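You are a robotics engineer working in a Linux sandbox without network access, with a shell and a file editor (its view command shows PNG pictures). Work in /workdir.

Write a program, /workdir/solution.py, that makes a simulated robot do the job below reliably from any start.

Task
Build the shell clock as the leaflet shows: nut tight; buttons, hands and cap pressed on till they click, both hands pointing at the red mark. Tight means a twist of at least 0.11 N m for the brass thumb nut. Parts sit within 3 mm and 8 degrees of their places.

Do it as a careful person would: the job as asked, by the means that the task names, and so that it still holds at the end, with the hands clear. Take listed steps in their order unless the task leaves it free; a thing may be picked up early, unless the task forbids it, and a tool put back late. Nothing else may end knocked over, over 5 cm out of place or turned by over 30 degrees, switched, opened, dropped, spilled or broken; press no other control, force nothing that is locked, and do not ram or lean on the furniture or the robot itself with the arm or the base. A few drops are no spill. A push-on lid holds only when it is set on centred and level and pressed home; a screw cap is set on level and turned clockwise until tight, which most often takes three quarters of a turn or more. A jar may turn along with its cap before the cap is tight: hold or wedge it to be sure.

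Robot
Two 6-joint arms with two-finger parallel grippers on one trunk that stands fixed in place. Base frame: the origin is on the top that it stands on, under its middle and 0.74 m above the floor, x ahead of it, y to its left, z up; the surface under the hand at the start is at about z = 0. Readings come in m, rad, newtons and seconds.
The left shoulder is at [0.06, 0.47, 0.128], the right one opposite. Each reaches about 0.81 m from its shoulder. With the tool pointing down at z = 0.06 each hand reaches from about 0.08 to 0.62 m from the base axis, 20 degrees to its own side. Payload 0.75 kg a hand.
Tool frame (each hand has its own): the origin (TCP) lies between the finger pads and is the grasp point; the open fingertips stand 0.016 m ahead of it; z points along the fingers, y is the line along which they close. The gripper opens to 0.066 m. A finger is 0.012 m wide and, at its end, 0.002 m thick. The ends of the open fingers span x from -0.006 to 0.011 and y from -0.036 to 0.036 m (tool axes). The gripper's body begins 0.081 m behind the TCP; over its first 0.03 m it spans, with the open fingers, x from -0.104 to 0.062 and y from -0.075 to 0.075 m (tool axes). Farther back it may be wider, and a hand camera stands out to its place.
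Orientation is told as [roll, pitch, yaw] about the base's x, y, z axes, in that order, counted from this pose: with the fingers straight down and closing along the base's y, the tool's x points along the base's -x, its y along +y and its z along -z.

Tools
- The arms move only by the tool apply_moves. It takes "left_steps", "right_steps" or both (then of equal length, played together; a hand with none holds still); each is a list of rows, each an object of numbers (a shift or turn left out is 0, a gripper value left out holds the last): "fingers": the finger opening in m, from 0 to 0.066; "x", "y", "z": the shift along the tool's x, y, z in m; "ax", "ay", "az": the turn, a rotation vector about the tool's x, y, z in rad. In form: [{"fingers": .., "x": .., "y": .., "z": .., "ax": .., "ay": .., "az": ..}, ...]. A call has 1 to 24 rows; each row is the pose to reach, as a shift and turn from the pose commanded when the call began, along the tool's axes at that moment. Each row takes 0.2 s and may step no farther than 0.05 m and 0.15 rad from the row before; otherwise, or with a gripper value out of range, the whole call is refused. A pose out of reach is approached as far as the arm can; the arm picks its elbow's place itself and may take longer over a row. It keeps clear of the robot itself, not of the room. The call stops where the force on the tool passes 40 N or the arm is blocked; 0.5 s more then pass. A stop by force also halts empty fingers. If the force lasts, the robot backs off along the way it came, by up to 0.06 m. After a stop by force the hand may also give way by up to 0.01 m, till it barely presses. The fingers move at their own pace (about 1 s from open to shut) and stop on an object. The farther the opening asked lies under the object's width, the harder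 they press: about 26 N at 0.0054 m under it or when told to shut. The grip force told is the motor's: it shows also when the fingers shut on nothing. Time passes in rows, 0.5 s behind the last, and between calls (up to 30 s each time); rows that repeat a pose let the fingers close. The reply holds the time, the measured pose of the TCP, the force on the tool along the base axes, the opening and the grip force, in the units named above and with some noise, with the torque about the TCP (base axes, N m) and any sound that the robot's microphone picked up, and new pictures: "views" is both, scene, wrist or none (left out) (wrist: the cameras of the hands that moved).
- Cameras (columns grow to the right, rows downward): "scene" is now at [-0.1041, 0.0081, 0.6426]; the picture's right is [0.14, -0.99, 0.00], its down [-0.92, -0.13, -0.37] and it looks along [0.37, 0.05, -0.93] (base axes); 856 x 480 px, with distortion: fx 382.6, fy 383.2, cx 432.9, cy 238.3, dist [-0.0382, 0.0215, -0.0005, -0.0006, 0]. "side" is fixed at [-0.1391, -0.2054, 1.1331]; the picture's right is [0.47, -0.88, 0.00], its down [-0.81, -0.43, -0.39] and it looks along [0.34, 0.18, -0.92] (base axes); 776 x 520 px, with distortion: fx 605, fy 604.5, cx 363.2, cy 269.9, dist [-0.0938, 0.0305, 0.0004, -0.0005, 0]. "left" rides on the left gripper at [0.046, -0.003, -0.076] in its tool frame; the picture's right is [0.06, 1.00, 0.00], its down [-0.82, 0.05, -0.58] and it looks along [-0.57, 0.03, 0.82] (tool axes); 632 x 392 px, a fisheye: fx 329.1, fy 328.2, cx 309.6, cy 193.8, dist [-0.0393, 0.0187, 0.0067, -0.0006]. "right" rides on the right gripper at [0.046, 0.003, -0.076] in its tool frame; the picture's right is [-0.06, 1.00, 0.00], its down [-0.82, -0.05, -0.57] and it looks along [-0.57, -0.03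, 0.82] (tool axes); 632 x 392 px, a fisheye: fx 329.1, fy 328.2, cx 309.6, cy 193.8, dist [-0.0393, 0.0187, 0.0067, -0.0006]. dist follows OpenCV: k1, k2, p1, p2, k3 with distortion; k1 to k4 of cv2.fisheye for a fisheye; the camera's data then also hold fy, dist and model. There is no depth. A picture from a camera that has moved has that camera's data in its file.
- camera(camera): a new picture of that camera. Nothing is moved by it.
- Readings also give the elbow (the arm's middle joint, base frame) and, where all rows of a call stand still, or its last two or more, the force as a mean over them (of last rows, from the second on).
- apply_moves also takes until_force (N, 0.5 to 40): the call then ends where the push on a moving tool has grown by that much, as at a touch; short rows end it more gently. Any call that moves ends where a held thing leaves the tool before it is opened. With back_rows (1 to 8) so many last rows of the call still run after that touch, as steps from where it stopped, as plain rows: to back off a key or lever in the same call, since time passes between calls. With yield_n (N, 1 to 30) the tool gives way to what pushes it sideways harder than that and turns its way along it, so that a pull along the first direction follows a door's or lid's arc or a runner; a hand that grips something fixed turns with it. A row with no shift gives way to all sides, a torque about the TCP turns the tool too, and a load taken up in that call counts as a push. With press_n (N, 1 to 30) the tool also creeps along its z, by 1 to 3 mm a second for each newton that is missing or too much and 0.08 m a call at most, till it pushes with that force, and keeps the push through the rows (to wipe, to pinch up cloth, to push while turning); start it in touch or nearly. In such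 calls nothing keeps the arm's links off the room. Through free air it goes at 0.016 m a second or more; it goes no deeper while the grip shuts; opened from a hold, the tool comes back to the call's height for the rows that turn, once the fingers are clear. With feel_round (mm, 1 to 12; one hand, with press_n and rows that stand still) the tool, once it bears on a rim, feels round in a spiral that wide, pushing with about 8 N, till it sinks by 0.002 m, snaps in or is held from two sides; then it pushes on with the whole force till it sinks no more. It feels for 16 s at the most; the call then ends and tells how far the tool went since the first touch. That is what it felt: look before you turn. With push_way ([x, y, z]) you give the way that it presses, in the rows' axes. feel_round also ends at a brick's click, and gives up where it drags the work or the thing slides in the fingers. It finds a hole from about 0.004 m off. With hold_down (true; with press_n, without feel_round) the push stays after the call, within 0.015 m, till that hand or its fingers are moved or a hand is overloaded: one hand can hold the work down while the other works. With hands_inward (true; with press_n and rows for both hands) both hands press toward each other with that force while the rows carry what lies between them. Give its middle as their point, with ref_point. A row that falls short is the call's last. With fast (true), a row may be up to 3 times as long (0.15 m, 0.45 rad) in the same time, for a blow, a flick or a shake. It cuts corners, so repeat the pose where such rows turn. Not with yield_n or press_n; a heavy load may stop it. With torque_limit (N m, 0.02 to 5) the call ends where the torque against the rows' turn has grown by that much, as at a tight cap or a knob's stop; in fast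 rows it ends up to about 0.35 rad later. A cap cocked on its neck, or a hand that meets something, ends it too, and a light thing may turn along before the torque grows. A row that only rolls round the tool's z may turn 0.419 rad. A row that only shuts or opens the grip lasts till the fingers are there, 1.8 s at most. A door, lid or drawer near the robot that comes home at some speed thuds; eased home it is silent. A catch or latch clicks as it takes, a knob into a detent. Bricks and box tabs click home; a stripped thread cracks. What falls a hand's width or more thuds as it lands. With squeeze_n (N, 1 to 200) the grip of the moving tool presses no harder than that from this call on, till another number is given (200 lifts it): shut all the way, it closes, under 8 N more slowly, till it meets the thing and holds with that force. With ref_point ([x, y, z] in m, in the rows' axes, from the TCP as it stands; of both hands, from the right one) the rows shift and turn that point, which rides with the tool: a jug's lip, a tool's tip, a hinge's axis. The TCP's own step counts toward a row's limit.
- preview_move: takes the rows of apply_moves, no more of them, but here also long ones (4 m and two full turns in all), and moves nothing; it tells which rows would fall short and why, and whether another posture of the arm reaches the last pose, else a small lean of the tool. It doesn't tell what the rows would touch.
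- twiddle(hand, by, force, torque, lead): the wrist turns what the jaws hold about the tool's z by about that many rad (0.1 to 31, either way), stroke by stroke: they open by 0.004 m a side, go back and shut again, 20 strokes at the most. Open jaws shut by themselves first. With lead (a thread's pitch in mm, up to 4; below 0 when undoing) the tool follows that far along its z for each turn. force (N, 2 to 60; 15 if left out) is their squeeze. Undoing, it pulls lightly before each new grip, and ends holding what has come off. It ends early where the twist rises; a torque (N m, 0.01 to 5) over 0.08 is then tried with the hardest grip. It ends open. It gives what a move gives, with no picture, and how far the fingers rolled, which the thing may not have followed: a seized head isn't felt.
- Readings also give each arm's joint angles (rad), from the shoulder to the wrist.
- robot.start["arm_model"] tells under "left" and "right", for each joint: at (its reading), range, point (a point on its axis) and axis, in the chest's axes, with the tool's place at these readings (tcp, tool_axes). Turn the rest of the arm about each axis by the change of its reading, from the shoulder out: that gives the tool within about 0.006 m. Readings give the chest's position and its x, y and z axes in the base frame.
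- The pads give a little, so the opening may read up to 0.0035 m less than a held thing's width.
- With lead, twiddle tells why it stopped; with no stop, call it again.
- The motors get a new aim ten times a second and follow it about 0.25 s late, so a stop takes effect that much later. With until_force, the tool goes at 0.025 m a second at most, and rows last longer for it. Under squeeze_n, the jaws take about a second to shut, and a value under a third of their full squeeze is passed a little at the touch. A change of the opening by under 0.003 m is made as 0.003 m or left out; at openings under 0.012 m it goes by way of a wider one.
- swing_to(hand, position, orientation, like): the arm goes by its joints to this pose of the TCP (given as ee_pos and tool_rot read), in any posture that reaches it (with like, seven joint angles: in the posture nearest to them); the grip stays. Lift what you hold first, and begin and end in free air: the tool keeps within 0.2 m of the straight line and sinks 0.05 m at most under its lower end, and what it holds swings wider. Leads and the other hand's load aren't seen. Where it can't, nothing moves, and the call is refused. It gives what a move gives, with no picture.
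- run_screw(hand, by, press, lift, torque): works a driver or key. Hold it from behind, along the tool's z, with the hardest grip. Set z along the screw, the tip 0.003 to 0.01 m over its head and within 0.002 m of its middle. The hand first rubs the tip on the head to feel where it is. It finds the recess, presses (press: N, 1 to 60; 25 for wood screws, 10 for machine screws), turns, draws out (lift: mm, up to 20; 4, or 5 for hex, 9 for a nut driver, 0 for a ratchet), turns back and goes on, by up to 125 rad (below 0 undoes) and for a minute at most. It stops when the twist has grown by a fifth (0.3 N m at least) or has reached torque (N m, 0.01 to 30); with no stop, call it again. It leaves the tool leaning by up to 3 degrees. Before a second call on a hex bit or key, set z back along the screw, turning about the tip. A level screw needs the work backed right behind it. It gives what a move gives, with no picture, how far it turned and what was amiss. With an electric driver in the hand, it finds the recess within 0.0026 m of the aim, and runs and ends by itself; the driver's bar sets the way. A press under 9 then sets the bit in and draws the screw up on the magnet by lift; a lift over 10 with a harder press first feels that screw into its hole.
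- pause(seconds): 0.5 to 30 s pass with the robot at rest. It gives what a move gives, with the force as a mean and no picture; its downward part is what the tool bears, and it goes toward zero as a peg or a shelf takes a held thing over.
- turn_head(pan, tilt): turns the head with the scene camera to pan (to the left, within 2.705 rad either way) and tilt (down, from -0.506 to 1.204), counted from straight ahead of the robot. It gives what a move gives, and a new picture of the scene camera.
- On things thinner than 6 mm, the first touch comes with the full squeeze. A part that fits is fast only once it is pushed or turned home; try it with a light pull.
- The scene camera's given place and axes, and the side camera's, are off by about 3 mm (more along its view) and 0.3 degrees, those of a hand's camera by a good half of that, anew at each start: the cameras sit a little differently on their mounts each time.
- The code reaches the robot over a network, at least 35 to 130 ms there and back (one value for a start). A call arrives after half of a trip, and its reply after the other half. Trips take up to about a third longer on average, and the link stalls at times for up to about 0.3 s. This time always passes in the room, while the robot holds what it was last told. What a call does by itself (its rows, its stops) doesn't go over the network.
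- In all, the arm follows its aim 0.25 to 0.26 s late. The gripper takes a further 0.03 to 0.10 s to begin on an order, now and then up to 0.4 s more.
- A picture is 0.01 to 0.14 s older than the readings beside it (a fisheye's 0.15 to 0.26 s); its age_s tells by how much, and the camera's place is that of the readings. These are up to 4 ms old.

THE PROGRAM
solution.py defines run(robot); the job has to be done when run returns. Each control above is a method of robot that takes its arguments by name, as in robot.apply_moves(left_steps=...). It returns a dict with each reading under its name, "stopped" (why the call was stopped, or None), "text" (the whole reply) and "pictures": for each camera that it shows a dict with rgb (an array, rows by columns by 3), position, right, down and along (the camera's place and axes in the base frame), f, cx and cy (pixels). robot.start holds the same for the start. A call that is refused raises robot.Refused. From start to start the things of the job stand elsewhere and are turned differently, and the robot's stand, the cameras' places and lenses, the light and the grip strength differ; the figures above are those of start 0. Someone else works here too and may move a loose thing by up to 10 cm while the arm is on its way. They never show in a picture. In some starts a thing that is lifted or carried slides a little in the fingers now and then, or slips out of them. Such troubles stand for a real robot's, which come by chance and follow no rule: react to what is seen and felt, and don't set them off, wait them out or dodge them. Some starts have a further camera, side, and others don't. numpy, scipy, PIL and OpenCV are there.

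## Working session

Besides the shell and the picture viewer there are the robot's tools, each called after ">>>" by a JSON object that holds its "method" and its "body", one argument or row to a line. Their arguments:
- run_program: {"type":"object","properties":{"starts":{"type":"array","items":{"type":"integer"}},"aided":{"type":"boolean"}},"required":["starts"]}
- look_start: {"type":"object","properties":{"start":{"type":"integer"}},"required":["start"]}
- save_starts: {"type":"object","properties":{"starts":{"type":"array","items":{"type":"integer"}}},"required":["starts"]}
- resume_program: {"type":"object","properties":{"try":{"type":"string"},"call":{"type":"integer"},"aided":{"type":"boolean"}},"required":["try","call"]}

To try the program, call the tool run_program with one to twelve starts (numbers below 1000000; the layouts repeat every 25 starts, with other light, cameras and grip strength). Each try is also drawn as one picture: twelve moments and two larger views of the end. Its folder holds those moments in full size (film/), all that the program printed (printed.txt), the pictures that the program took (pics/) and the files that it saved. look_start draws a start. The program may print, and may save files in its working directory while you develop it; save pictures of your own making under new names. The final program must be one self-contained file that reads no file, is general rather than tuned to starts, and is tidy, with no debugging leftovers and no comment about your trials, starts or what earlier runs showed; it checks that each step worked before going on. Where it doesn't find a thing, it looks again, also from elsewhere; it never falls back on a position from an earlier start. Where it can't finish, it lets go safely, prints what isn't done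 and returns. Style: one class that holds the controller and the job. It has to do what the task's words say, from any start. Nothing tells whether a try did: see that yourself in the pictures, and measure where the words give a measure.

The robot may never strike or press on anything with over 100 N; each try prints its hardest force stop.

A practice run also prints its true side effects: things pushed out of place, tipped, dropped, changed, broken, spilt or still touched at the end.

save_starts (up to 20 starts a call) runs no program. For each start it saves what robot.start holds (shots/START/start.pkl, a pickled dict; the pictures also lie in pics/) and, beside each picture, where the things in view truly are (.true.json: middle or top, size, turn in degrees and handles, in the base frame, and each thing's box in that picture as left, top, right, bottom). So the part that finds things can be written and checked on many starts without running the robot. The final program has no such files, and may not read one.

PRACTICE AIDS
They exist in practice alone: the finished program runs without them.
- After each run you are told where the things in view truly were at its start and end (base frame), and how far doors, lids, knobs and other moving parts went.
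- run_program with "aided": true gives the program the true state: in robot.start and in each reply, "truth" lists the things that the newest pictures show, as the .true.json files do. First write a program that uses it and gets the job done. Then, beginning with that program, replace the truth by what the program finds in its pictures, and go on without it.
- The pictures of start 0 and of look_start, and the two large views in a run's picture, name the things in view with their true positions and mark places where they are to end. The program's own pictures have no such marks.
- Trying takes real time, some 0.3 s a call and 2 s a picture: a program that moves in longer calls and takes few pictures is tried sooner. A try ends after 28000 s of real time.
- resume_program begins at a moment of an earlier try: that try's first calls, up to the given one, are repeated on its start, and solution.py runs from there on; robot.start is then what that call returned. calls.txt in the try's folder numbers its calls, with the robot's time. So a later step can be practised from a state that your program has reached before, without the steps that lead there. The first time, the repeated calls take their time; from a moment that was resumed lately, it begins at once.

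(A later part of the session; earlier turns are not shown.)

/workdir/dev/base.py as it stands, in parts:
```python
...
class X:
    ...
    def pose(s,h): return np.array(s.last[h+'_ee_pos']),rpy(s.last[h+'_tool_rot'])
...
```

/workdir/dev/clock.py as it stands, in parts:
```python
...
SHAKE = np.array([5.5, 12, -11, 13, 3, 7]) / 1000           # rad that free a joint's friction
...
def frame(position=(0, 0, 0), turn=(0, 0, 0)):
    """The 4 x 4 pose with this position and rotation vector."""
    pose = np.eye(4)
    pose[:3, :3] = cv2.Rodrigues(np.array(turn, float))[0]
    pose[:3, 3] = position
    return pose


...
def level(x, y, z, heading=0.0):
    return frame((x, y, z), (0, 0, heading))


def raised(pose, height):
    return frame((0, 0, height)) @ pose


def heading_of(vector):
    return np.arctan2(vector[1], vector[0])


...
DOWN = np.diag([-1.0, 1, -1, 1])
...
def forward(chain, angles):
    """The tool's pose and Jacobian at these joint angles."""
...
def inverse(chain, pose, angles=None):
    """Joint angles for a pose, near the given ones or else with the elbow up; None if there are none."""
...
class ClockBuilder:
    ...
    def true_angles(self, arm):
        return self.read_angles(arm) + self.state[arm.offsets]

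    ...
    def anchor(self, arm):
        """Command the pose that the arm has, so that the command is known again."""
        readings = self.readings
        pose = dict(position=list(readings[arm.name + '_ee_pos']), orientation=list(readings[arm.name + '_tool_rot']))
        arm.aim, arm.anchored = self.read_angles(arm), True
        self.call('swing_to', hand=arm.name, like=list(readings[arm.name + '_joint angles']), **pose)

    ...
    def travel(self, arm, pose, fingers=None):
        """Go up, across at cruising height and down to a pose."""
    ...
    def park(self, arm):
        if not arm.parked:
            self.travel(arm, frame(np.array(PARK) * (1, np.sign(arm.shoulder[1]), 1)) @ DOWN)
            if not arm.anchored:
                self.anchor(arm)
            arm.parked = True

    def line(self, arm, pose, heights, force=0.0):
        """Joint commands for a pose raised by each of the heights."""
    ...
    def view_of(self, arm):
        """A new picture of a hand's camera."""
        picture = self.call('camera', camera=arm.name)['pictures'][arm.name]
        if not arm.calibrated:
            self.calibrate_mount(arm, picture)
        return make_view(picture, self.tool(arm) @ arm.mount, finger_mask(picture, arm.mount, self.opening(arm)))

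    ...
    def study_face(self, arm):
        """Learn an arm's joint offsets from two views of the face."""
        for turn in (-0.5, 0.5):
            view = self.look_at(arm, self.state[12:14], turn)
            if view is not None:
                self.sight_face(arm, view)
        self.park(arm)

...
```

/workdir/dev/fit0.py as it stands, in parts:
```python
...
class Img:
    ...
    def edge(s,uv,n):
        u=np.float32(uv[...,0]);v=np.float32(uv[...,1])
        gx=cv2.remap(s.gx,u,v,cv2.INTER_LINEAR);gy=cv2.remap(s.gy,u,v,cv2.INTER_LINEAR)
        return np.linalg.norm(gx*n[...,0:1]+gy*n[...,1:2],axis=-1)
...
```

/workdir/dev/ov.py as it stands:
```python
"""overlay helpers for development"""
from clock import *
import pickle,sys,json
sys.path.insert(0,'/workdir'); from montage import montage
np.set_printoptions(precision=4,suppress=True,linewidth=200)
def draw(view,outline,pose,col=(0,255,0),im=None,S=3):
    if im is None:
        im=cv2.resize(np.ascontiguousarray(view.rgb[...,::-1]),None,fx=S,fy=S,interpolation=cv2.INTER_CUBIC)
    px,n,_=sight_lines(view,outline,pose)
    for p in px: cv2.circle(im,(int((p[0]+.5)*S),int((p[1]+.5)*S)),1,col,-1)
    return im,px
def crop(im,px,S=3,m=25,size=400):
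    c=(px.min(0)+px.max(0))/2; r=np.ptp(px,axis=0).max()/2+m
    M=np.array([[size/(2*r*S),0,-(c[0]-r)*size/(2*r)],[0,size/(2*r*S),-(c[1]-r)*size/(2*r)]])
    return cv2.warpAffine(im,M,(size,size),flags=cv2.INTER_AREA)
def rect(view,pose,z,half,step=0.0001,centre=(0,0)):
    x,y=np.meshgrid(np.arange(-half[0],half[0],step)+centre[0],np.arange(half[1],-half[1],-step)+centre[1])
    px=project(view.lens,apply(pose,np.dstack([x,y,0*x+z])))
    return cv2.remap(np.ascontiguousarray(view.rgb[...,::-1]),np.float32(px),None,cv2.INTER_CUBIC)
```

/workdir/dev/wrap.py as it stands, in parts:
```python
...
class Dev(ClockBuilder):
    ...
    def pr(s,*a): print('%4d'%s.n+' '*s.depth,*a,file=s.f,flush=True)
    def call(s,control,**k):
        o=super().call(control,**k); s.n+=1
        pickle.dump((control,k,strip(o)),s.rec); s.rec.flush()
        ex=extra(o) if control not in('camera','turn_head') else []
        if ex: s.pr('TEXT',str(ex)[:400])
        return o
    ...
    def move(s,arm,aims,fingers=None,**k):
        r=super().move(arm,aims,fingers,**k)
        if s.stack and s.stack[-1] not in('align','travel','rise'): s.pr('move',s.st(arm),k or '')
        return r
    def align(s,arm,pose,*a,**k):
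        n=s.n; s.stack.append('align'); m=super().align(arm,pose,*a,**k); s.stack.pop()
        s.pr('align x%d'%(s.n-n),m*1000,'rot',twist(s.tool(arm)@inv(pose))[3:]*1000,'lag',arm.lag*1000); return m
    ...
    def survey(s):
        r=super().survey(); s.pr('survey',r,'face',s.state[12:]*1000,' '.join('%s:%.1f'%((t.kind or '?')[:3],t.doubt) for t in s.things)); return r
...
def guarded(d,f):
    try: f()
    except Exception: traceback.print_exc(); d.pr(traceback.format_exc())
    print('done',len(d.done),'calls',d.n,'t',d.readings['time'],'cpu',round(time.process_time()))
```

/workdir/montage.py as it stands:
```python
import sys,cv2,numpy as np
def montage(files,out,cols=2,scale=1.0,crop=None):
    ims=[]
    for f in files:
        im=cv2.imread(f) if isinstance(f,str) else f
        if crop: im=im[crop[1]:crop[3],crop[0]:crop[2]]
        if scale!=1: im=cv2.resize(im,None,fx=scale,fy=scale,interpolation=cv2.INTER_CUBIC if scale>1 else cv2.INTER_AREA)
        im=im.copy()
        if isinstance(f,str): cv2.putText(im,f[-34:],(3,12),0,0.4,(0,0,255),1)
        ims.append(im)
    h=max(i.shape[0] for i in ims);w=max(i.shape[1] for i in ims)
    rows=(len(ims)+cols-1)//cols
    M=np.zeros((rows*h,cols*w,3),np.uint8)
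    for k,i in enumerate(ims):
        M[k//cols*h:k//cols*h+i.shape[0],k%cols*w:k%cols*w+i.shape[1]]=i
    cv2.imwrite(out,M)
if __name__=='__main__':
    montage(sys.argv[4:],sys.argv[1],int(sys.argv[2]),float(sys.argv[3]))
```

View /workdir/view/a.png

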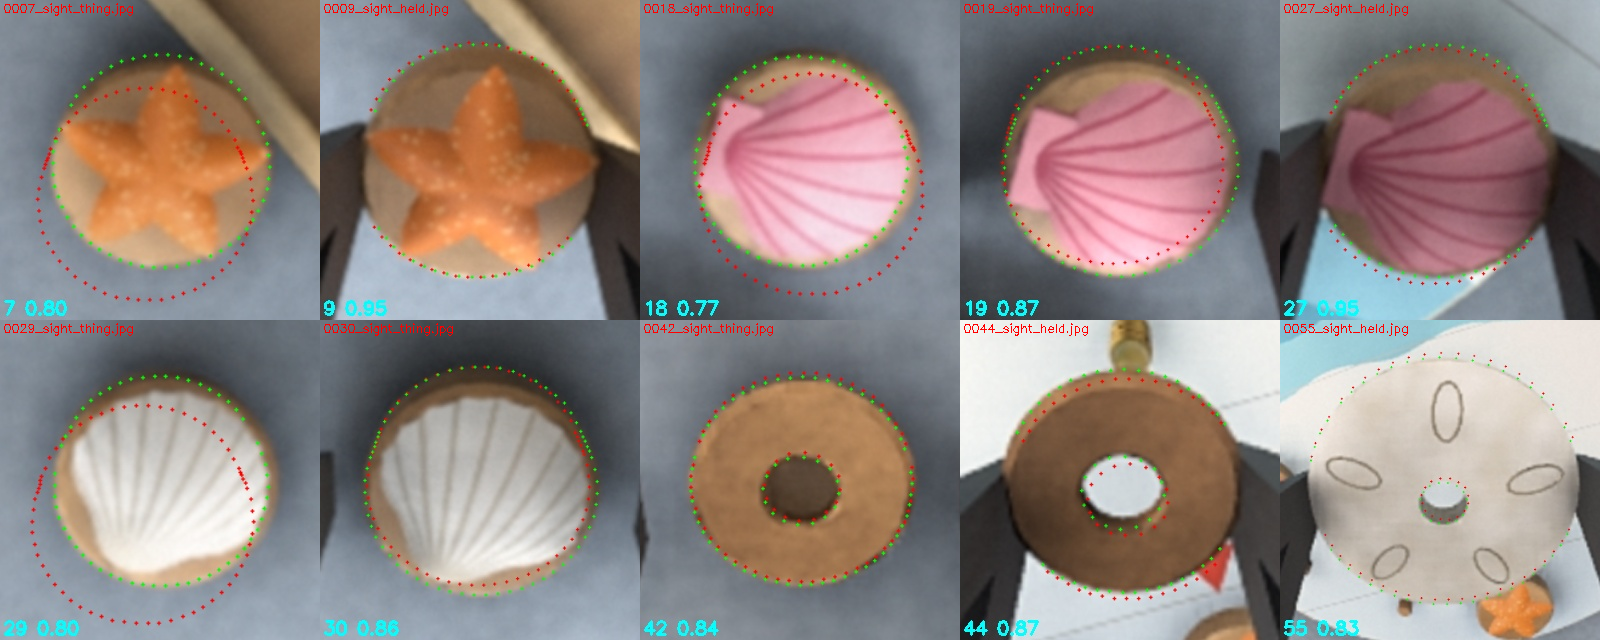

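View /workdir/view/b.png

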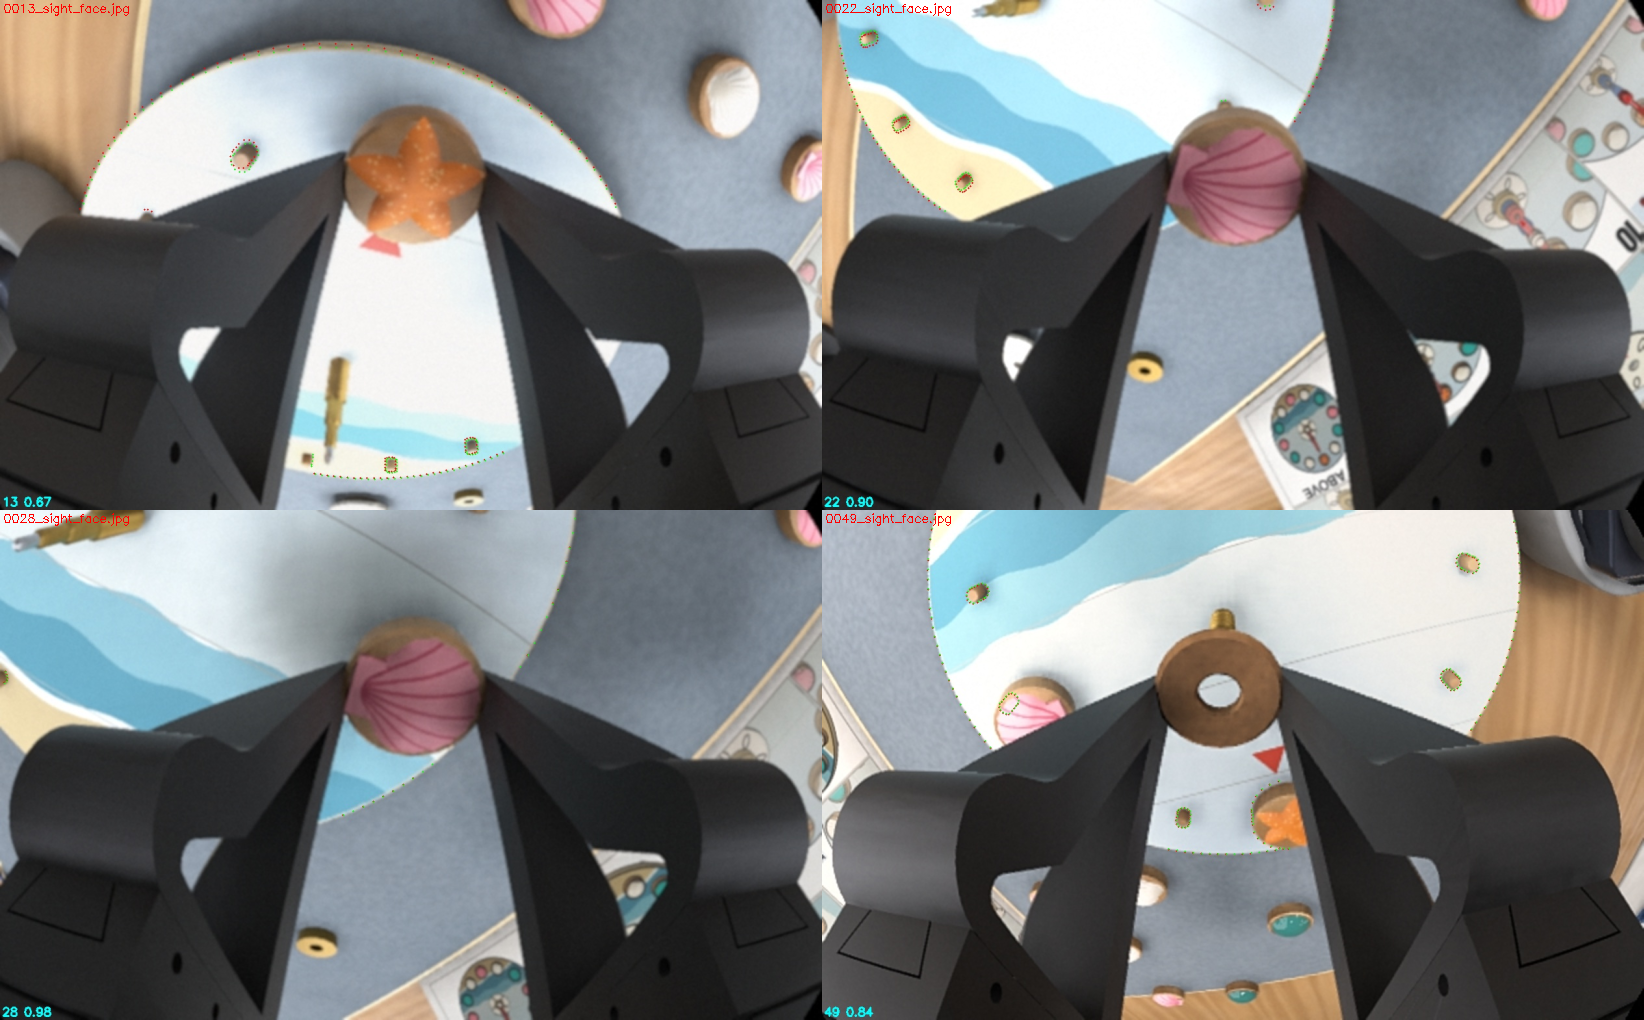

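```bash
cd /workdir
cat > solution.py <<'E'
import sys; sys.path.insert(0,'/workdir/dev')
from wrap import *
def run(robot):
    d=Dev(robot)
    def job():
        for arm in d.arms: d.anchor(arm)
        d.call('turn_head', pan=0.0, tilt=1.15)
        d.survey()
        up=[t for t in d.robot.start['truth'] if t['tilt']>100]
        if up or True:
            for arm in d.arms: d.study_face(arm)
            arm=d.arms[0]
            for t in up:
                for h,tl in ((.07,0),(.045,0),(.045,.3)):
                    P=level(*t['centre'][:2],h,-.4)@frame(turn=(0,-tl,0))@DOWN
                    d.travel(arm,P,.066); d.align(arm,P,.008,.003); d.view_of(arm); d.pr('up',d.n)
            d.park(arm); arm=d.arms[1]
            for t in d.things:
                if t.kind in('hour hand','cap','minute hand'):
                    for h,tl in ((.06,0),(.03,0),(.04,.5)):
                        P=level(*t.pose[:2,3],t.pose[2,3]+h,heading_of(t.pose[:2,3]-arm.shoulder[:2]))@frame(turn=(0,-tl,0))@DOWN
                        if d.travel(arm,P,.066): d.align(arm,P,.008,.003); d.view_of(arm); d.pr(t.kind,d.n,t.pose[:3,3]*1000,t.heading)
            d.park(arm)
        arm=d.arms[0]; rng=np.random.default_rng(1); out=[]
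        side=np.array([1,0,0,1,0,1.])
        for pi,(x,y,hd,tl) in enumerate(((.25,.2,-1.,0),(.25,.02,-.6,0),(.3,-.04,-1.1,.25))):
            P=level(x,y,.16,hd)@frame(turn=(0,-tl,0))@DOWN
            if pi==0: P=raised(P,-.03)
            d.travel(arm,raised(P,.01)); arm.lag=np.zeros(6)
            for var in 'ABCD':
                for rep in range(5):
                    P2=frame(rng.normal(size=3)*.003)@P
                    q=inverse(arm,P2,d.true_angles(arm))
                    if var=='A':
                        de=d.line(arm,P2,.008*np.array([1,.6,.4,.2,.1,0,0])); rows=de[:1]+[de[0]+SHAKE*s*(-1)**i for i,s in enumerate(np.linspace(2,.7,6))]+de
                    if var=='B':
                        de=d.line(arm,P2,.025*np.array([1,.75,.5,.3,.15,.05,0,0])); rows=de[:1]+[de[0]+SHAKE*s*(-1)**i for i,s in enumerate(np.linspace(2,.7,6))]+de
                    if var=='C':
                        de=d.line(arm,P2,.025*np.array([1,1,.85,.7,.55,.4,.25,.12,0,0])); sz=[0,2,1.7,1.45,1.2,.95,.7,0,0,0]; rows=[a+SHAKE*side*s*(-1)**i for i,(a,s) in enumerate(zip(de,sz))]
                    if var=='D':
                        de=d.line(arm,P2,.005*np.array([1,1,.8,.6,.4,.2,0,0,0,0,0,0])); sz=[0,2,1.8,1.6,1.4,1.25,1.1,.95,.8,.65,0,0]; rows=[a+SHAKE*s*(-1)**i for i,(a,s) in enumerate(zip(de,sz))]
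                    d.move(arm,rows); res=[d.true_angles(arm)-q]
                    last=0
                    for dz in ((.003,.01,.04) if rep<2 else (.003,)):
                        hs=-np.linspace(last,dz,2+int((dz-last)/.004))[1:]; last=dz
                        rows=d.line(arm,P2,np.r_[hs,hs[-1]])
                        if var=='D':
                            rows=d.line(arm,P2,np.r_[hs,[hs[-1]]*5]); sz=[1.3]*len(hs)+[1.2,1,.8,.6,0]; rows=[a+SHAKE*s*(-1)**i for i,(a,s) in enumerate(zip(rows,sz))]
                        d.move(arm,rows); res.append(d.true_angles(arm)-inverse(arm,raised(P2,-dz),q))
                    J=forward(arm,q)[1]; out.append((pi,var,rep,res,J))
        pickle.dump(out,open('out.pkl','wb'))
        d.park(arm)
    guarded(d,job)
E
```

```text
(no output)
```

>>> {"method": "run_program", "body": {
  "starts": [8,0],
  "aided": true
}}

```text
start 8: the program ran to its end; ended at 602 s after 263 calls; force stops 0; side effects: none; picture: runs/010_start8/film.png
truly, at the start (base frame, m): clock face middle [0.296, -0.006, 0.049], turned -90.0 degrees; cork washer middle [0.196, -0.206, 0.022], turned 90.0 degrees; drilled sand dollar middle [0.296, -0.206, 0.024], turned 90.0 degrees; starfish button middle [0.247, 0.358, 0.019], turned -71.0 degrees; scallop button middle [0.432, 0.349, 0.02], turned -36.0 degrees; scallop button middle [0.256, 0.174, 0.02], turned -90.0 degrees; scallop button middle [0.371, 0.2, 0.02], turned 104.0 degrees; cockle button middle [0.317, 0.166, 0.021], turned -70.0 degrees; cockle button middle [0.191, 0.238, 0.021], turned 74.0 degrees; cockle button middle [0.336, 0.244, 0.021], turned -90.0 degrees; cockle button middle [0.512, 0.263, 0.009], turned -92.0 degrees; sea glass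 button middle [0.13, 0.138, 0.021], turned -71.0 degrees; sea glass button middle [0.336, 0.314, 0.021], turned -90.0 degrees; sea glass button middle [0.256, 0.244, 0.021], turned -90.0 degrees; sea glass button middle [0.186, 0.352, 0.021], turned -11.0 degrees; brass thumb nut middle [0.396, -0.206, 0.016], turned -90.0 degrees
truly, at the end (base frame, m): clock face middle [0.296, -0.006, 0.049], turned -90.0 degrees; cork washer middle [0.196, -0.206, 0.022], turned 90.0 degrees; drilled sand dollar middle [0.296, -0.206, 0.024], turned 90.0 degrees; starfish button middle [0.247, 0.358, 0.019], turned -71.0 degrees; scallop button middle [0.432, 0.349, 0.02], turned -36.0 degrees; scallop button middle [0.256, 0.174, 0.02], turned -90.0 degrees; scallop button middle [0.371, 0.2, 0.02], turned 104.0 degrees; cockle button middle [0.317, 0.166, 0.021], turned -70.0 degrees; cockle button middle [0.191, 0.238, 0.021], turned 74.0 degrees; cockle button middle [0.336, 0.244, 0.021], turned -90.0 degrees; cockle button middle [0.512, 0.263, 0.009], turned -92.0 degrees; sea glass button middle [0.13, 0.138, 0.021], turned -71.0 degrees; sea glass button middle [0.336, 0.314, 0.021], turned -90.0 degrees; sea glass button middle [0.256, 0.244, 0.021], turned -90.0 degrees; sea glass button middle [0.186, 0.352, 0.021], turned -11.0 degrees; brass thumb nut middle [0.396, -0.206, 0.016], turned -90.0 degrees
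done 0 calls 263 t 602.1 cpu 6

start 0: the program ran to its end; ended at 599 s after 252 calls; force stops 0; side effects: none; picture: runs/010_start0/film.png
truly, at the start (base frame, m): clock face middle [0.182, 0.026, 0.049], turned 0.0 degrees; cork washer middle [0.146, -0.206, 0.022], turned 90.0 degrees; drilled sand dollar middle [0.246, -0.206, 0.024], turned 90.0 degrees; starfish button middle [0.195, 0.343, 0.019], turned -175.0 degrees; scallop button middle [0.349, 0.351, 0.02], turned -116.0 degrees; scallop button middle [0.206, 0.174, 0.02], turned -90.0 degrees; scallop button middle [0.361, 0.174, 0.02], turned -90.0 degrees; cockle button middle [0.286, 0.174, 0.021], turned -90.0 degrees; cockle button middle [0.041, 0.238, 0.009], turned 135.0 degrees; cockle button middle [0.265, 0.3, 0.021], turned 21.0 degrees; cockle button middle [0.342, 0.247, 0.021], turned 27.0 degrees; sea glass button middle [0.031, 0.174, 0.009], turned 125.0 degrees; sea glass button middle [0.276, 0.359, 0.021], turned -16.0 degrees; sea glass button middle [0.206, 0.244, 0.021], turned -90.0 degrees; sea glass button middle [0.092, 0.354, 0.021], turned 146.0 degrees; brass thumb nut middle [0.327, -0.158, 0.016], turned 25.0 degrees
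truly, at the end (base frame, m): clock face middle [0.182, 0.026, 0.049], turned 0.0 degrees; cork washer middle [0.146, -0.206, 0.022], turned 90.0 degrees; drilled sand dollar middle [0.246, -0.206, 0.024], turned 90.0 degrees; starfish button middle [0.195, 0.343, 0.019], turned -175.0 degrees; scallop button middle [0.349, 0.351, 0.02], turned -116.0 degrees; scallop button middle [0.206, 0.174, 0.02], turned -90.0 degrees; scallop button middle [0.361, 0.174, 0.02], turned -90.0 degrees; cockle button middle [0.286, 0.174, 0.021], turned -90.0 degrees; cockle button middle [0.041, 0.238, 0.009], turned 135.0 degrees; cockle button middle [0.265, 0.3, 0.021], turned 21.0 degrees; cockle button middle [0.342, 0.247, 0.021], turned 27.0 degrees; sea glass button middle [0.031, 0.174, 0.009], turned 125.0 degrees; sea glass button middle [0.276, 0.359, 0.021], turned -16.0 degrees; sea glass button middle [0.206, 0.244, 0.021], turned -90.0 degrees; sea glass button middle [0.092, 0.354, 0.021], turned 146.0 degrees; brass thumb nut middle [0.327, -0.158, 0.016], turned 25.0 degrees
done 0 calls 252 t 599.4 cpu 6
```

```bash
cd /workdir/dev; cat > a1.py <<'E'
import pickle,numpy as np,sys
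np.set_printoptions(precision=1,suppress=True,linewidth=220,floatmode='fixed')
for d in sys.argv[1:]:
    out=pickle.load(open(f'../runs/{d}/out.pkl','rb'))
    for pi in range(3):
        for var in sorted({o[1] for o in out}):
            R=[o for o in out if o[0]==pi and o[1]==var]
            tip=lambda o,e:(o[4]@e)[:3]+np.cross((o[4]@e)[3:],[0,0,-.016])
            h=np.array([tip(o,o[3][0]) for o in R])*1000; q=np.array([o[3][0] for o in R])*1000
            dr=np.array([tip(o,o[3][1]-o[3][0]) for o in R])*1000
            print(pi,var,'sd',h.std(0),'q',q.mean(0),q.std(0),'d3',dr.mean(0),dr.std(0),'d10/40',*[np.mean([tip(o,o[3][k]-o[3][0]) for o in R[:2]],0)*1000 for k in (2,3)])
E
python a1.py 010_start8 010_start0; grep -h " up \|hand [0-9]\|cap [0-9]" ../runs/010_start*/log.txt; ls ../runs/010_start8/pics | grep png | tr '\n' ' '
```

```text
0 A sd [0.7 0.5 0.7] q [-1.4 -8.3 -8.7 -0.7  2.3 -0.8] [2.0 1.0 1.4 1.5 2.0 2.9] d3 [0.0 0.0 0.9] [0.3 0.5 0.6] d10/40 [-0.0 -0.2  0.7] [-0.4 -0.1  0.9]
0 B sd [0.3 0.2 0.1] q [  0.6 -11.7  -5.9  -3.6  -0.4   1.3] [0.5 1.1 1.1 1.5 1.1 1.9] d3 [ 0.1 -0.3  0.4] [0.1 0.1 0.1] d10/40 [-0.7 -0.3  0.1] [-0.4 -0.2 -0.1]
0 C sd [0.7 0.7 0.3] q [ -2.1 -10.5  -7.3   0.3   0.6  -1.5] [1.4 2.1 2.4 1.6 1.2 1.9] d3 [-0.1  0.1  0.2] [0.3 0.3 0.4] d10/40 [-0.3  0.6  0.4] [-0.4  0.9 -0.1]
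0 D sd [0.3 0.7 0.5] q [-1.8 -5.1 -1.8 -1.3 -1.8  0.3] [1.1 3.1 2.2 0.6 2.2 1.2] d3 [-0.0 -0.2 -0.3] [0.8 0.5 0.4] d10/40 [ 0.8 -0.1 -0.6] [-0.2  1.1 -0.7]
1 A sd [0.3 0.2 1.8] q [-0.5 -4.6  0.2 -2.2 -4.1  3.2] [0.5 3.1 2.0 1.1 2.7 2.0] d3 [-0.0  0.1  0.5] [0.2 0.4 1.1] d10/40 [-0.2  0.2  1.2] [-0.2 -0.4  6.2]
1 B sd [0.5 0.4 2.7] q [-0.0 -2.3 -1.9 -3.7 -2.1  3.5] [1.0 3.5 4.9 1.1 5.3 2.0] d3 [-0.1 -0.0  0.5] [0.2 0.4 0.9] d10/40 [-0.3 -0.1  1.4] [-1.0 -0.1  5.8]
1 C sd [0.8 0.7 2.8] q [-3.3 -5.3  2.5 -1.4 -5.0 -0.7] [1.4 5.4 5.0 1.3 3.2 2.7] d3 [-0.2  0.2  0.0] [0.3 0.4 1.0] d10/40 [-0.2  0.1  0.9] [-0.3 -0.3  6.6]
1 D sd [0.5 0.7 0.9] q [-0.3 -9.6  9.3 -2.3 -7.1  1.9] [1.4 0.9 2.4 1.3 1.7 1.4] d3 [ 0.1 -0.5  0.4] [0.4 0.4 1.0] d10/40 [ 0.2  0.7 -0.1] [-0.3 -0.3  1.5]
2 A sd [0.3 0.4 2.1] q [-0.7 -7.1  2.4 -4.6 -4.1  3.6] [1.2 4.4 6.0 1.6 5.1 1.7] d3 [ 0.1 -0.5  0.7] [0.3 0.6 0.9] d10/40 [-0.5 -0.2 -1.0] [-0.9 -0.2  4.6]
2 B sd [0.7 0.2 2.1] q [-0.6 -0.1  1.4 -3.5 -1.2  2.7] [0.8 3.0 5.8 1.8 4.7 1.6] d3 [ 0.1 -0.2  0.4] [0.1 0.2 0.3] d10/40 [-0.5 -0.0 -1.5] [-1.0  0.3  4.2]
2 C sd [1.0 0.4 3.0] q [-2.8 -4.9  7.0  0.9 -5.2  1.9] [1.8 5.2 2.4 0.5 2.7 1.3] d3 [ 0.0 -0.3  0.8] [0.3 0.4 1.2] d10/40 [-0.3  0.0 -0.1] [0.1 0.1 6.2]
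2 D sd [0.4 0.4 2.0] q [ -2.8 -10.3  11.4  -1.1  -5.6   0.9] [1.1 3.1 4.3 1.4 2.4 2.0] d3 [-0.7 -0.4  0.1] [0.3 0.7 1.8] d10/40 [ 0.3  0.5 -0.9] [-0.1  0.2  2.0]
0 A sd [0.5 0.7 0.9] q [ 1.7 -6.6 -8.4  0.1  0.3  1.2] [1.3 1.6 3.2 1.2 2.0 2.1] d3 [ 0.1 -0.1  1.1] [0.3 0.4 0.8] d10/40 [ 0.4 -0.7  2.1] [ 0.7 -0.5  1.1]
0 B sd [0.2 0.6 0.4] q [  0.1  -7.4 -11.0   0.2   2.9  -0.7] [1.0 2.1 2.1 1.2 2.6 1.1] d3 [-0.0 -0.3  0.1] [0.2 0.4 0.2] d10/40 [ 0.1 -0.3 -0.2] [-0.9  0.3 -0.3]
0 C sd [0.5 0.6 0.6] q [ -0.9  -8.6 -10.6   2.0   3.0  -0.5] [1.7 1.6 1.0 1.6 1.7 1.8] d3 [ 0.2 -0.1 -0.3] [0.4 0.5 0.6] d10/40 [ 0.1 -0.3 -0.8] [-0.3 -0.2 -0.1]
0 D sd [0.9 0.9 0.3] q [ 0.7 -1.1 -1.9  1.7 -4.1 -0.3] [2.6 2.0 2.3 1.4 1.8 2.0] d3 [ 0.2 -0.3  0.6] [0.9 1.1 0.5] d10/40 [ 1.5 -0.4  0.9] [ 0.4 -0.5 -0.4]
1 A sd [0.5 0.6 1.5] q [  0.3   4.1 -12.5   1.2   2.0   1.5] [1.0 3.3 1.3 0.8 1.2 0.7] d3 [ 0.1 -0.1  0.3] [0.3 0.4 0.8] d10/40 [ 0.1 -0.4  1.6] [ 0.1 -0.6  5.6]
1 B sd [0.6 0.7 1.3] q [  0.7   8.3 -13.5   1.9   3.2   1.6] [1.1 4.2 4.3 1.7 2.2 1.8] d3 [-0.1  0.1 -0.3] [0.1 0.3 0.6] d10/40 [-0.1  0.0  2.1] [-1.0  1.4  3.6]
1 C sd [0.3 0.6 3.2] q [ -0.6   1.2 -10.8   5.6   0.6  -0.1] [0.7 7.1 4.5 0.8 2.7 1.6] d3 [ 0.1 -0.1  0.5] [0.2 0.5 1.2] d10/40 [-0.1  0.6 -0.0] [-0.1  1.1  5.0]
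1 D sd [0.9 0.6 2.3] q [-0.2 -0.9 -4.8  1.5 -0.4 -0.7] [1.9 2.7 5.0 1.6 2.5 1.3] d3 [-1.1  0.0 -1.1] [0.4 0.8 2.3] d10/40 [-0.7  0.7 -1.7] [-1.8  1.4 -1.0]
2 A sd [0.8 0.3 2.2] q [  0.3   1.8 -10.1   4.0   2.0  -1.5] [1.3 4.6 3.3 1.0 3.1 2.3] d3 [ 0.0 -0.1 -0.1] [0.1 0.4 1.3] d10/40 [-0.1 -0.1 -0.8] [ 0.1 -0.8  5.8]
2 B sd [0.3 0.8 2.2] q [ 0.5  6.8 -4.9  3.2 -2.1 -0.8] [0.6 3.1 3.2 1.5 2.0 3.1] d3 [-0.1  0.2  0.6] [0.6 0.7 0.7] d10/40 [-0.6  0.1  1.6] [0.2 0.3 6.5]
2 C sd [0.8 0.4 3.1] q [-2.3  2.7 -9.8  6.0  2.0 -2.1] [1.4 4.8 3.1 1.3 3.5 1.9] d3 [ 0.1  0.0 -0.4] [0.2 0.5 2.2] d10/40 [ 0.2 -0.2 -1.8] [0.0 0.1 2.7]
2 D sd [1.2 0.5 2.1] q [-2.3 -5.9  4.9  2.9 -5.1 -4.1] [1.9 5.3 3.9 1.7 4.0 1.7] d3 [-1.2 -0.6  0.7] [1.0 0.9 2.0] d10/40 [-1.4 -0.1 -1.9] [-1.3 -0.1 -0.1]
  20 hour hand 20 [  62.3 -287.5    0.0] 5.811946409141117
  23 hour hand 23 [  62.3 -287.5    0.0] 5.811946409141117
  31 hour hand 31 [  62.3 -287.5    0.0] 5.811946409141117
  39 minute hand 39 [ 278.9 -300.3   12.0] 0.3665191429188092
  47 minute hand 47 [ 278.9 -300.3   12.0] 0.3665191429188092
  55 minute hand 55 [ 278.9 -300.3   12.0] 0.3665191429188092
  63 cap 63 [ 204.6 -350.7   12.0] 0.0
  71 cap 71 [ 204.6 -350.7   12.0] 0.0
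  79 cap 79 [ 204.6 -350.7   12.0] 0.0
  20 up 20
  23 up 23
  26 up 26
  31 hour hand 31 [ 136.2 -322.5    0.0] 2.7227136331111543
  34 hour hand 34 [ 136.2 -322.5    0.0] 2.7227136331111543
  42 hour hand 42 [ 136.2 -322.5    0.0] 2.7227136331111543
  50 minute hand 50 [ 333.3 -258.0   12.0] 3.193952531149623
  58 minute hand 58 [ 333.3 -258.0   12.0] 3.193952531149623
  66 minute hand 66 [ 333.3 -258.0   12.0] 3.193952531149623
  74 cap 74 [ 256.7 -350.7   12.0] 0.0
  82 cap 82 [ 256.7 -350.7   12.0] 0.0
  90 cap 90 [ 256.7 -350.7   12.0] 0.0
000_left.png 000_right.png 000_scene.png 000_side.png 003_scene.png 007_scene.png 009_left.png 012_left.png 016_right.png 018_right.png 025_left.png 029_left.png 032_left.png 039_right.png 043_right.png 054_right.png 066_right.png 076_right.png 087_right.png 097_right.png 107_right.png 117_right.png 
```

```bash
cd /workdir; sed -n '18,40p' runs/010_start0/log.txt | cut -c1-260; grep -v "fit\|off" runs/010_start8/log.txt | sed -n '2,24p' | cut -c1-260; cd runs/010_start8/pics; python /workdir/montage.py /workdir/view/a.png 3 0.85 025_left.png 029_left.png 032_left.png 039_right.png 043_right.png 054_right.png 097_right.png 107_right.png 117_right.png
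```

```text
  30 align x6 [ 0.5  5.6 15.2] rot [ 2.9 -0.1  3.1] lag [ 18.3  40.0  40.0  -6.0 -40.0  24.4]
  31 hour hand 31 [  62.3 -287.5    0.0] 5.811946409141117
  38 align x6 [ 2.7  1.7 11.2] rot [-3.7  3.7  4.9] lag [-10.2  40.0  40.0 -19.8 -40.0   1.4]
  39 minute hand 39 [ 278.9 -300.3   12.0] 0.3665191429188092
  46 align x6 [ 1.9  0.4 11.2] rot [-5.7 -0.3  2.3] lag [-14.1  40.0  40.0 -25.2 -40.0   1.3]
  47 minute hand 47 [ 278.9 -300.3   12.0] 0.3665191429188092
  54 align x6 [ 1.2 -0.0 13.0] rot [-1.5  6.7 -6.7] lag [-21.5  40.0  40.0 -23.4 -40.0  -9.1]
  55 minute hand 55 [ 278.9 -300.3   12.0] 0.3665191429188092
  62 align x6 [ 3.0  0.9 11.9] rot [-3.6  3.8 -2.2] lag [-13.2  40.0  40.0 -22.0 -40.0  -3.4]
  63 cap 63 [ 204.6 -350.7   12.0] 0.0
  70 align x6 [ 1.3  0.3 12.8] rot [-2.9  4.4  1.1] lag [-16.3  40.0  40.0 -26.5 -40.0   0.1]
  71 cap 71 [ 204.6 -350.7   12.0] 0.0
  78 align x6 [ 0.8  2.8 13.8] rot [  8.8  10.3 -11.9] lag [-40.0  40.0  40.0   6.9 -40.0 -40.0]
  79 cap 79 [ 204.6 -350.7   12.0] 0.0
  19 align x2 [ 0.5 -1.0  0.2] rot [-4.5 -2.3  0.5] lag [ 0.3  3.9 12.1  5.1 -6.7  1.2]
  20 up 20
  22 align x1 [-0.6 -1.5  0.8] rot [-2.7 -5.3  1.2] lag [ 0.3  3.9 12.1  5.1 -6.7  1.2]
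  23 up 23
  25 align x1 [ 0.1 -0.6  1.1] rot [-2.4 -5.8 -0.5] lag [ 0.3  3.9 12.1  5.1 -6.7  1.2]
  26 up 26
  30 align x2 [0.4 0.3 0.0] rot [-0.2 -2.6  0.0] lag [-0.4 10.1  6.9 -0.4 -2.6  4.4]
  31 hour hand 31 [ 136.2 -322.5    0.0] 2.7227136331111543
  33 align x1 [0.9 0.3 0.1] rot [-3.0 -3.4 -6.8] lag [-0.4 10.1  6.9 -0.4 -2.6  4.4]
  34 hour hand 34 [ 136.2 -322.5    0.0] 2.7227136331111543
  35 TEXT ["right hand out of reach, approached as far as the arm can: row 10 (row 10: the arm would meet the robot's body; short by 0.012 m and 0.0 rad)"]
  37 TEXT ["right hand out of reach, approached as far as the arm can: row 1 (row 1: the arm would meet the robot's body; short by 0.004 m and 0.017 rad)"]
  41 align x6 [-0.3  0.2 11.6] rot [-6.1  7.1  0.9] lag [ 15.2  40.0  40.0 -16.7 -40.0  25.3]
  42 hour hand 42 [ 136.2 -322.5    0.0] 2.7227136331111543
  49 align x6 [-0.4  0.3  6.0] rot [-10.3  13.4   0.7] lag [ -2.2  39.6  40.0  -7.9 -40.0   5.2]
  50 minute hand 50 [ 333.3 -258.0   12.0] 3.193952531149623
  57 align x6 [-1.4 -1.2  6.6] rot [-9.5  9.1  2.8] lag [ -3.6  40.0  40.0  -7.5 -40.0   4.9]
  58 minute hand 58 [ 333.3 -258.0   12.0] 3.193952531149623
  65 align x6 [-1.8 -0.1  9.2] rot [-2.0  5.6  2.0] lag [ -4.1  40.0  40.0 -18.4 -40.0  12.3]
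  66 minute hand 66 [ 333.3 -258.0   12.0] 3.193952531149623
  73 align x6 [0.1 0.0 8.1] rot [-3.9 10.4  2.6] lag [ -3.5  40.0  40.0  -7.6 -40.0   3.3]
  74 cap 74 [ 256.7 -350.7   12.0] 0.0
  81 align x6 [-2.5 -0.9  8.6] rot [-8.6 14.6 -4.2] lag [ -6.4  40.0  40.0  -8.2 -40.0  -1.3]
```

View /workdir/view/a.png

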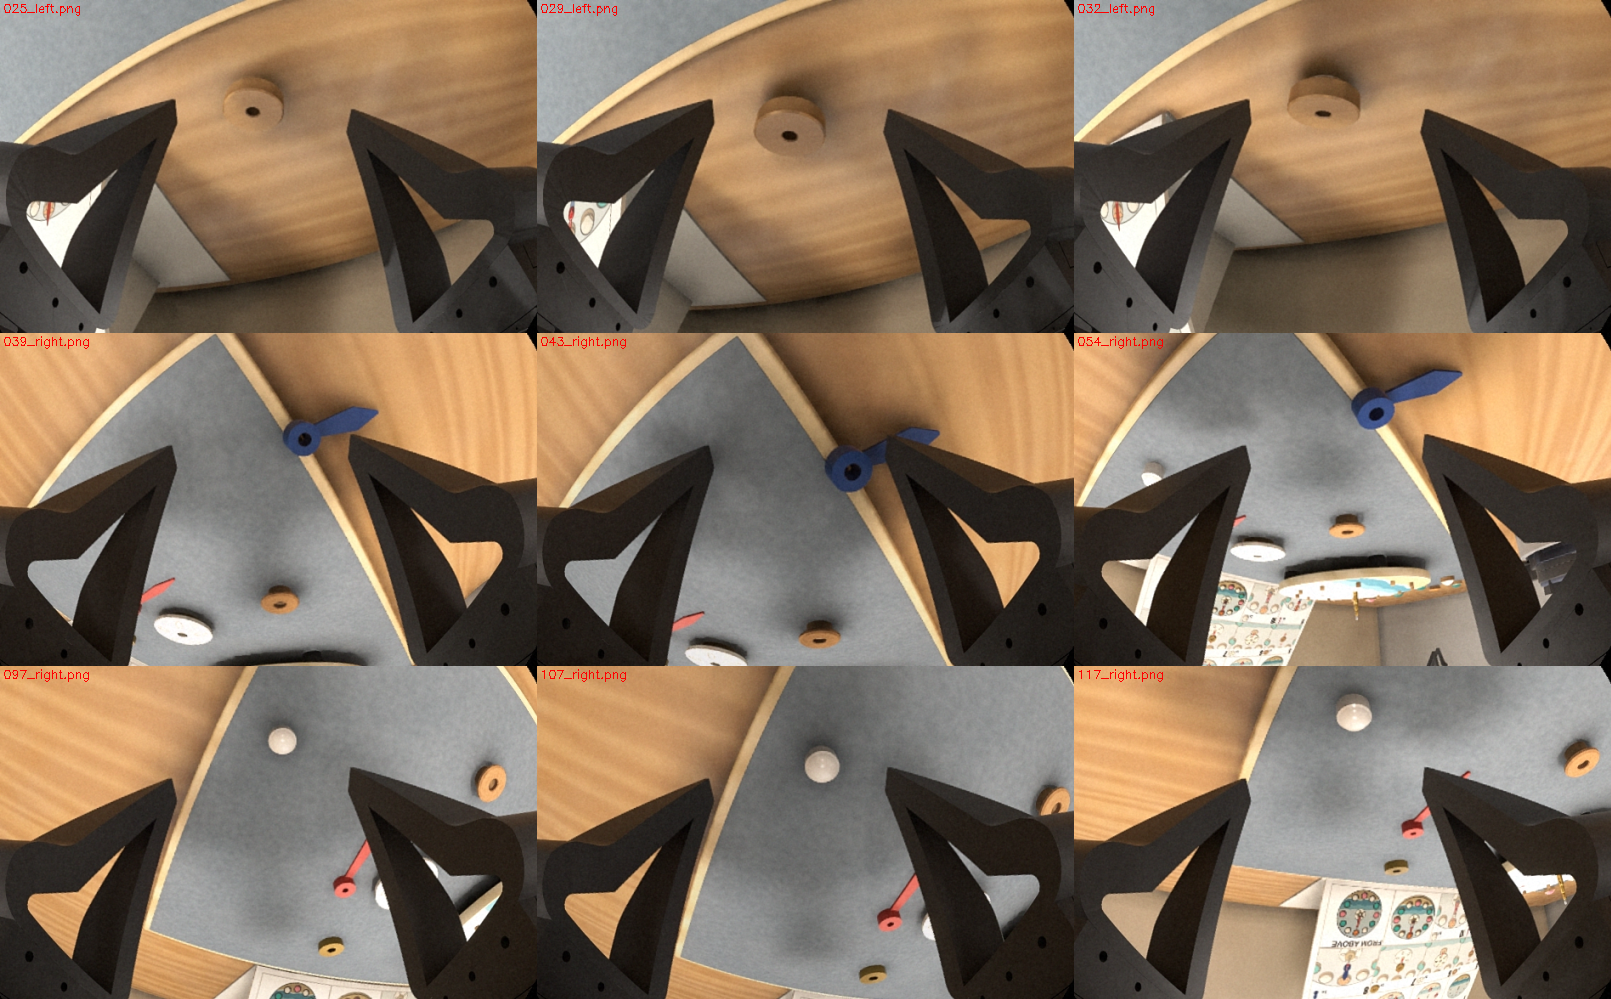

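```bash
cd /workdir/dev; python - <<'E'
import pickle,numpy as np,sys
np.set_printoptions(precision=1,suppress=True,linewidth=220,floatmode='fixed')
out=pickle.load(open('../runs/010_start8/out.pkl','rb'))
for o in out:
    if o[0]==1 and o[1] in 'AB':
        print(o[1],o[2],*[ '%s z%.1f |'%(r[[1,2,4]]*1000,(o[4]@r)[2]*1000) for r in o[3]])
E
grep "move tip" ../runs/010_start8/log.txt | head -3;  python - <<'E'
import pickle,numpy as np
f=open('/workdir/runs/010_start8/rec.pkl','rb'); pickle.load(f); R=[]
try:
    while 1: R.append(pickle.load(f))
except EOFError: pass
for i in range(150,166):
    c,k,o=R[i]; print(i,len(k.get('left_steps',[])),o['time'],o['left_ee_pos'],o['left_contact_force'],o['left_joint angles'], [l[:100] for l in o['text'].split('\n') if 'joints allow' in l])
E
```

```text
A 0 [-3.6  2.3 -7.8] z1.1 | [-4.9  3.4 -7.6] z1.4 | [-6.9  3.9 -8.3] z2.2 | [-15.5  -2.5  -5.5] z8.3 |
A 1 [-7.6  1.0 -6.0] z3.4 | [-7.4  2.1 -5.1] z3.0 | [-8.2 -1.9 -2.2] z4.6 | [-14.6  -5.1  -0.7] z8.6 |
A 2 [ 0.9  0.8 -4.4] z-0.7 | [-0.1 -0.6 -2.8] z0.2 |
A 3 [-7.3 -3.5 -0.2] z4.6 | [-6.5 -2.2  0.1] z3.8 |
A 4 [-5.5  0.0 -2.0] z2.7 | [-6.5 -5.9  1.0] z4.9 |
B 0 [-8.4 -4.7 -2.0] z5.5 | [-9.5 -1.5 -2.4] z5.1 | [-9.6 -3.8 -1.8] z5.8 | [-19.7   2.0  -6.0] z9.0 |
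B 1 [ 0.1  1.8 -3.5] z-0.6 | [ 0.9 -5.6  2.2] z1.2 | [-1.3 -4.4  1.2] z1.9 | [-12.9  -3.8   0.0] z7.5 |
B 2 [-4.1 -5.5  1.6] z3.7 | [-3.6 -7.2  2.9] z4.0 |
B 3 [ -0.1   5.8 -11.1] z-1.7 | [-0.6  2.3 -7.1] z-0.4 |
B 4 [ 1.0 -7.1  4.7] z1.7 | [ 1.0 -6.2  3.6] z1.4 |
150 2 360.3 [0.2544, 0.036, 0.1569] [1.9, -4.4, 0.9] [1.131, 0.454, 0.0, 1.169, 0.045, 1.564, 0.604] ["left joints allow a turn about the tool's z of: [3.665, -2.443]"]
151 3 361.5 [0.2544, 0.036, 0.1507] [1.7, -3.8, 1.1] [1.131, 0.452, 0.0, 1.19, 0.045, 1.541, 0.604] ["left joints allow a turn about the tool's z of: [3.665, -2.443]"]
152 9 363.9 [0.2547, 0.0349, 0.1267] [0.4, -0.4, 1.6] [1.131, 0.457, 0.0, 1.264, 0.045, 1.45, 0.6] ["left joints allow a turn about the tool's z of: [3.665, -2.443]"]
153 15 367.5 [0.2511, 0.0357, 0.1634] [1.1, -3.7, 1.3] [1.14, 0.445, 0.0, 1.159, 0.042, 1.58, 0.611] ["left joints allow a turn about the tool's z of: [3.665, -2.443]"]
154 2 368.5 [0.2508, 0.036, 0.16] [1.9, -3.9, 2.5] [1.14, 0.445, 0.0, 1.171, 0.042, 1.569, 0.611] ["left joints allow a turn about the tool's z of: [3.665, -2.443]"]
155 3 369.6 [0.2509, 0.0357, 0.1546] [2.4, -3.9, 2.3] [1.14, 0.445, 0.0, 1.189, 0.042, 1.548, 0.611] ["left joints allow a turn about the tool's z of: [3.665, -2.443]"]
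156 9 372.0 [0.251, 0.0349, 0.1286] [0.3, -0.3, 2.4] [1.14, 0.452, 0.0, 1.265, 0.042, 1.457, 0.611] ["left joints allow a turn about the tool's z of: [3.665, -2.443]"]
157 14 375.4 [0.2543, 0.0371, 0.1559] [2.4, -5.4, 2.2] [1.131, 0.454, 0.0, 1.173, 0.044, 1.566, 0.606] ["left joints allow a turn about the tool's z of: [3.665, -2.443]"]
158 2 376.4 [0.2542, 0.0371, 0.1538] [2.6, -5.4, 1.1] [1.131, 0.454, 0.0, 1.18, 0.044, 1.559, 0.606] ["left joints allow a turn about the tool's z of: [3.665, -2.443]"]
159 14 379.8 [0.2547, 0.0389, 0.1651] [1.7, -2.8, 2.2] [1.127, 0.442, 0.0, 1.161, 0.044, 1.583, 0.597] ["left joints allow a turn about the tool's z of: [3.665, -2.443]"]
160 2 380.8 [0.2547, 0.0392, 0.1614] [1.7, -2.8, 1.6] [1.127, 0.442, 0.0, 1.173, 0.044, 1.573, 0.597] ["left joints allow a turn about the tool's z of: [3.665, -2.443]"]
161 14 384.1 [0.2512, 0.0376, 0.1649] [1.7, -4.2, 1.7] [1.134, 0.442, 0.0, 1.161, 0.044, 1.585, 0.607] ["left joints allow a turn about the tool's z of: [3.665, -2.443]"]
162 2 385.1 [0.2516, 0.0371, 0.1641] [1.5, -4.0, 1.9] [1.136, 0.442, 0.0, 1.164, 0.044, 1.578, 0.607] ["left joints allow a turn about the tool's z of: [3.665, -2.443]"]
163 15 388.7 [0.2573, 0.0338, 0.1625] [1.9, -4.0, 2.5] [1.129, 0.459, 0.0, 1.14, 0.042, 1.581, 0.599] ["left joints allow a turn about the tool's z of: [3.665, -2.443]"]
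164 2 389.7 [0.257, 0.0343, 0.1591] [2.0, -3.3, 2.4] [1.129, 0.459, 0.0, 1.152, 0.042, 1.571, 0.599] ["left joints allow a turn about the tool's z of: [3.665, -2.443]"]
165 3 390.9 [0.2569, 0.0338, 0.1528] [1.6, -3.1, 2.4] [1.129, 0.459, 0.0, 1.173, 0.042, 1.548, 0.599] ["left joints allow a turn about the tool's z of: [3.665, -2.443]"]
```

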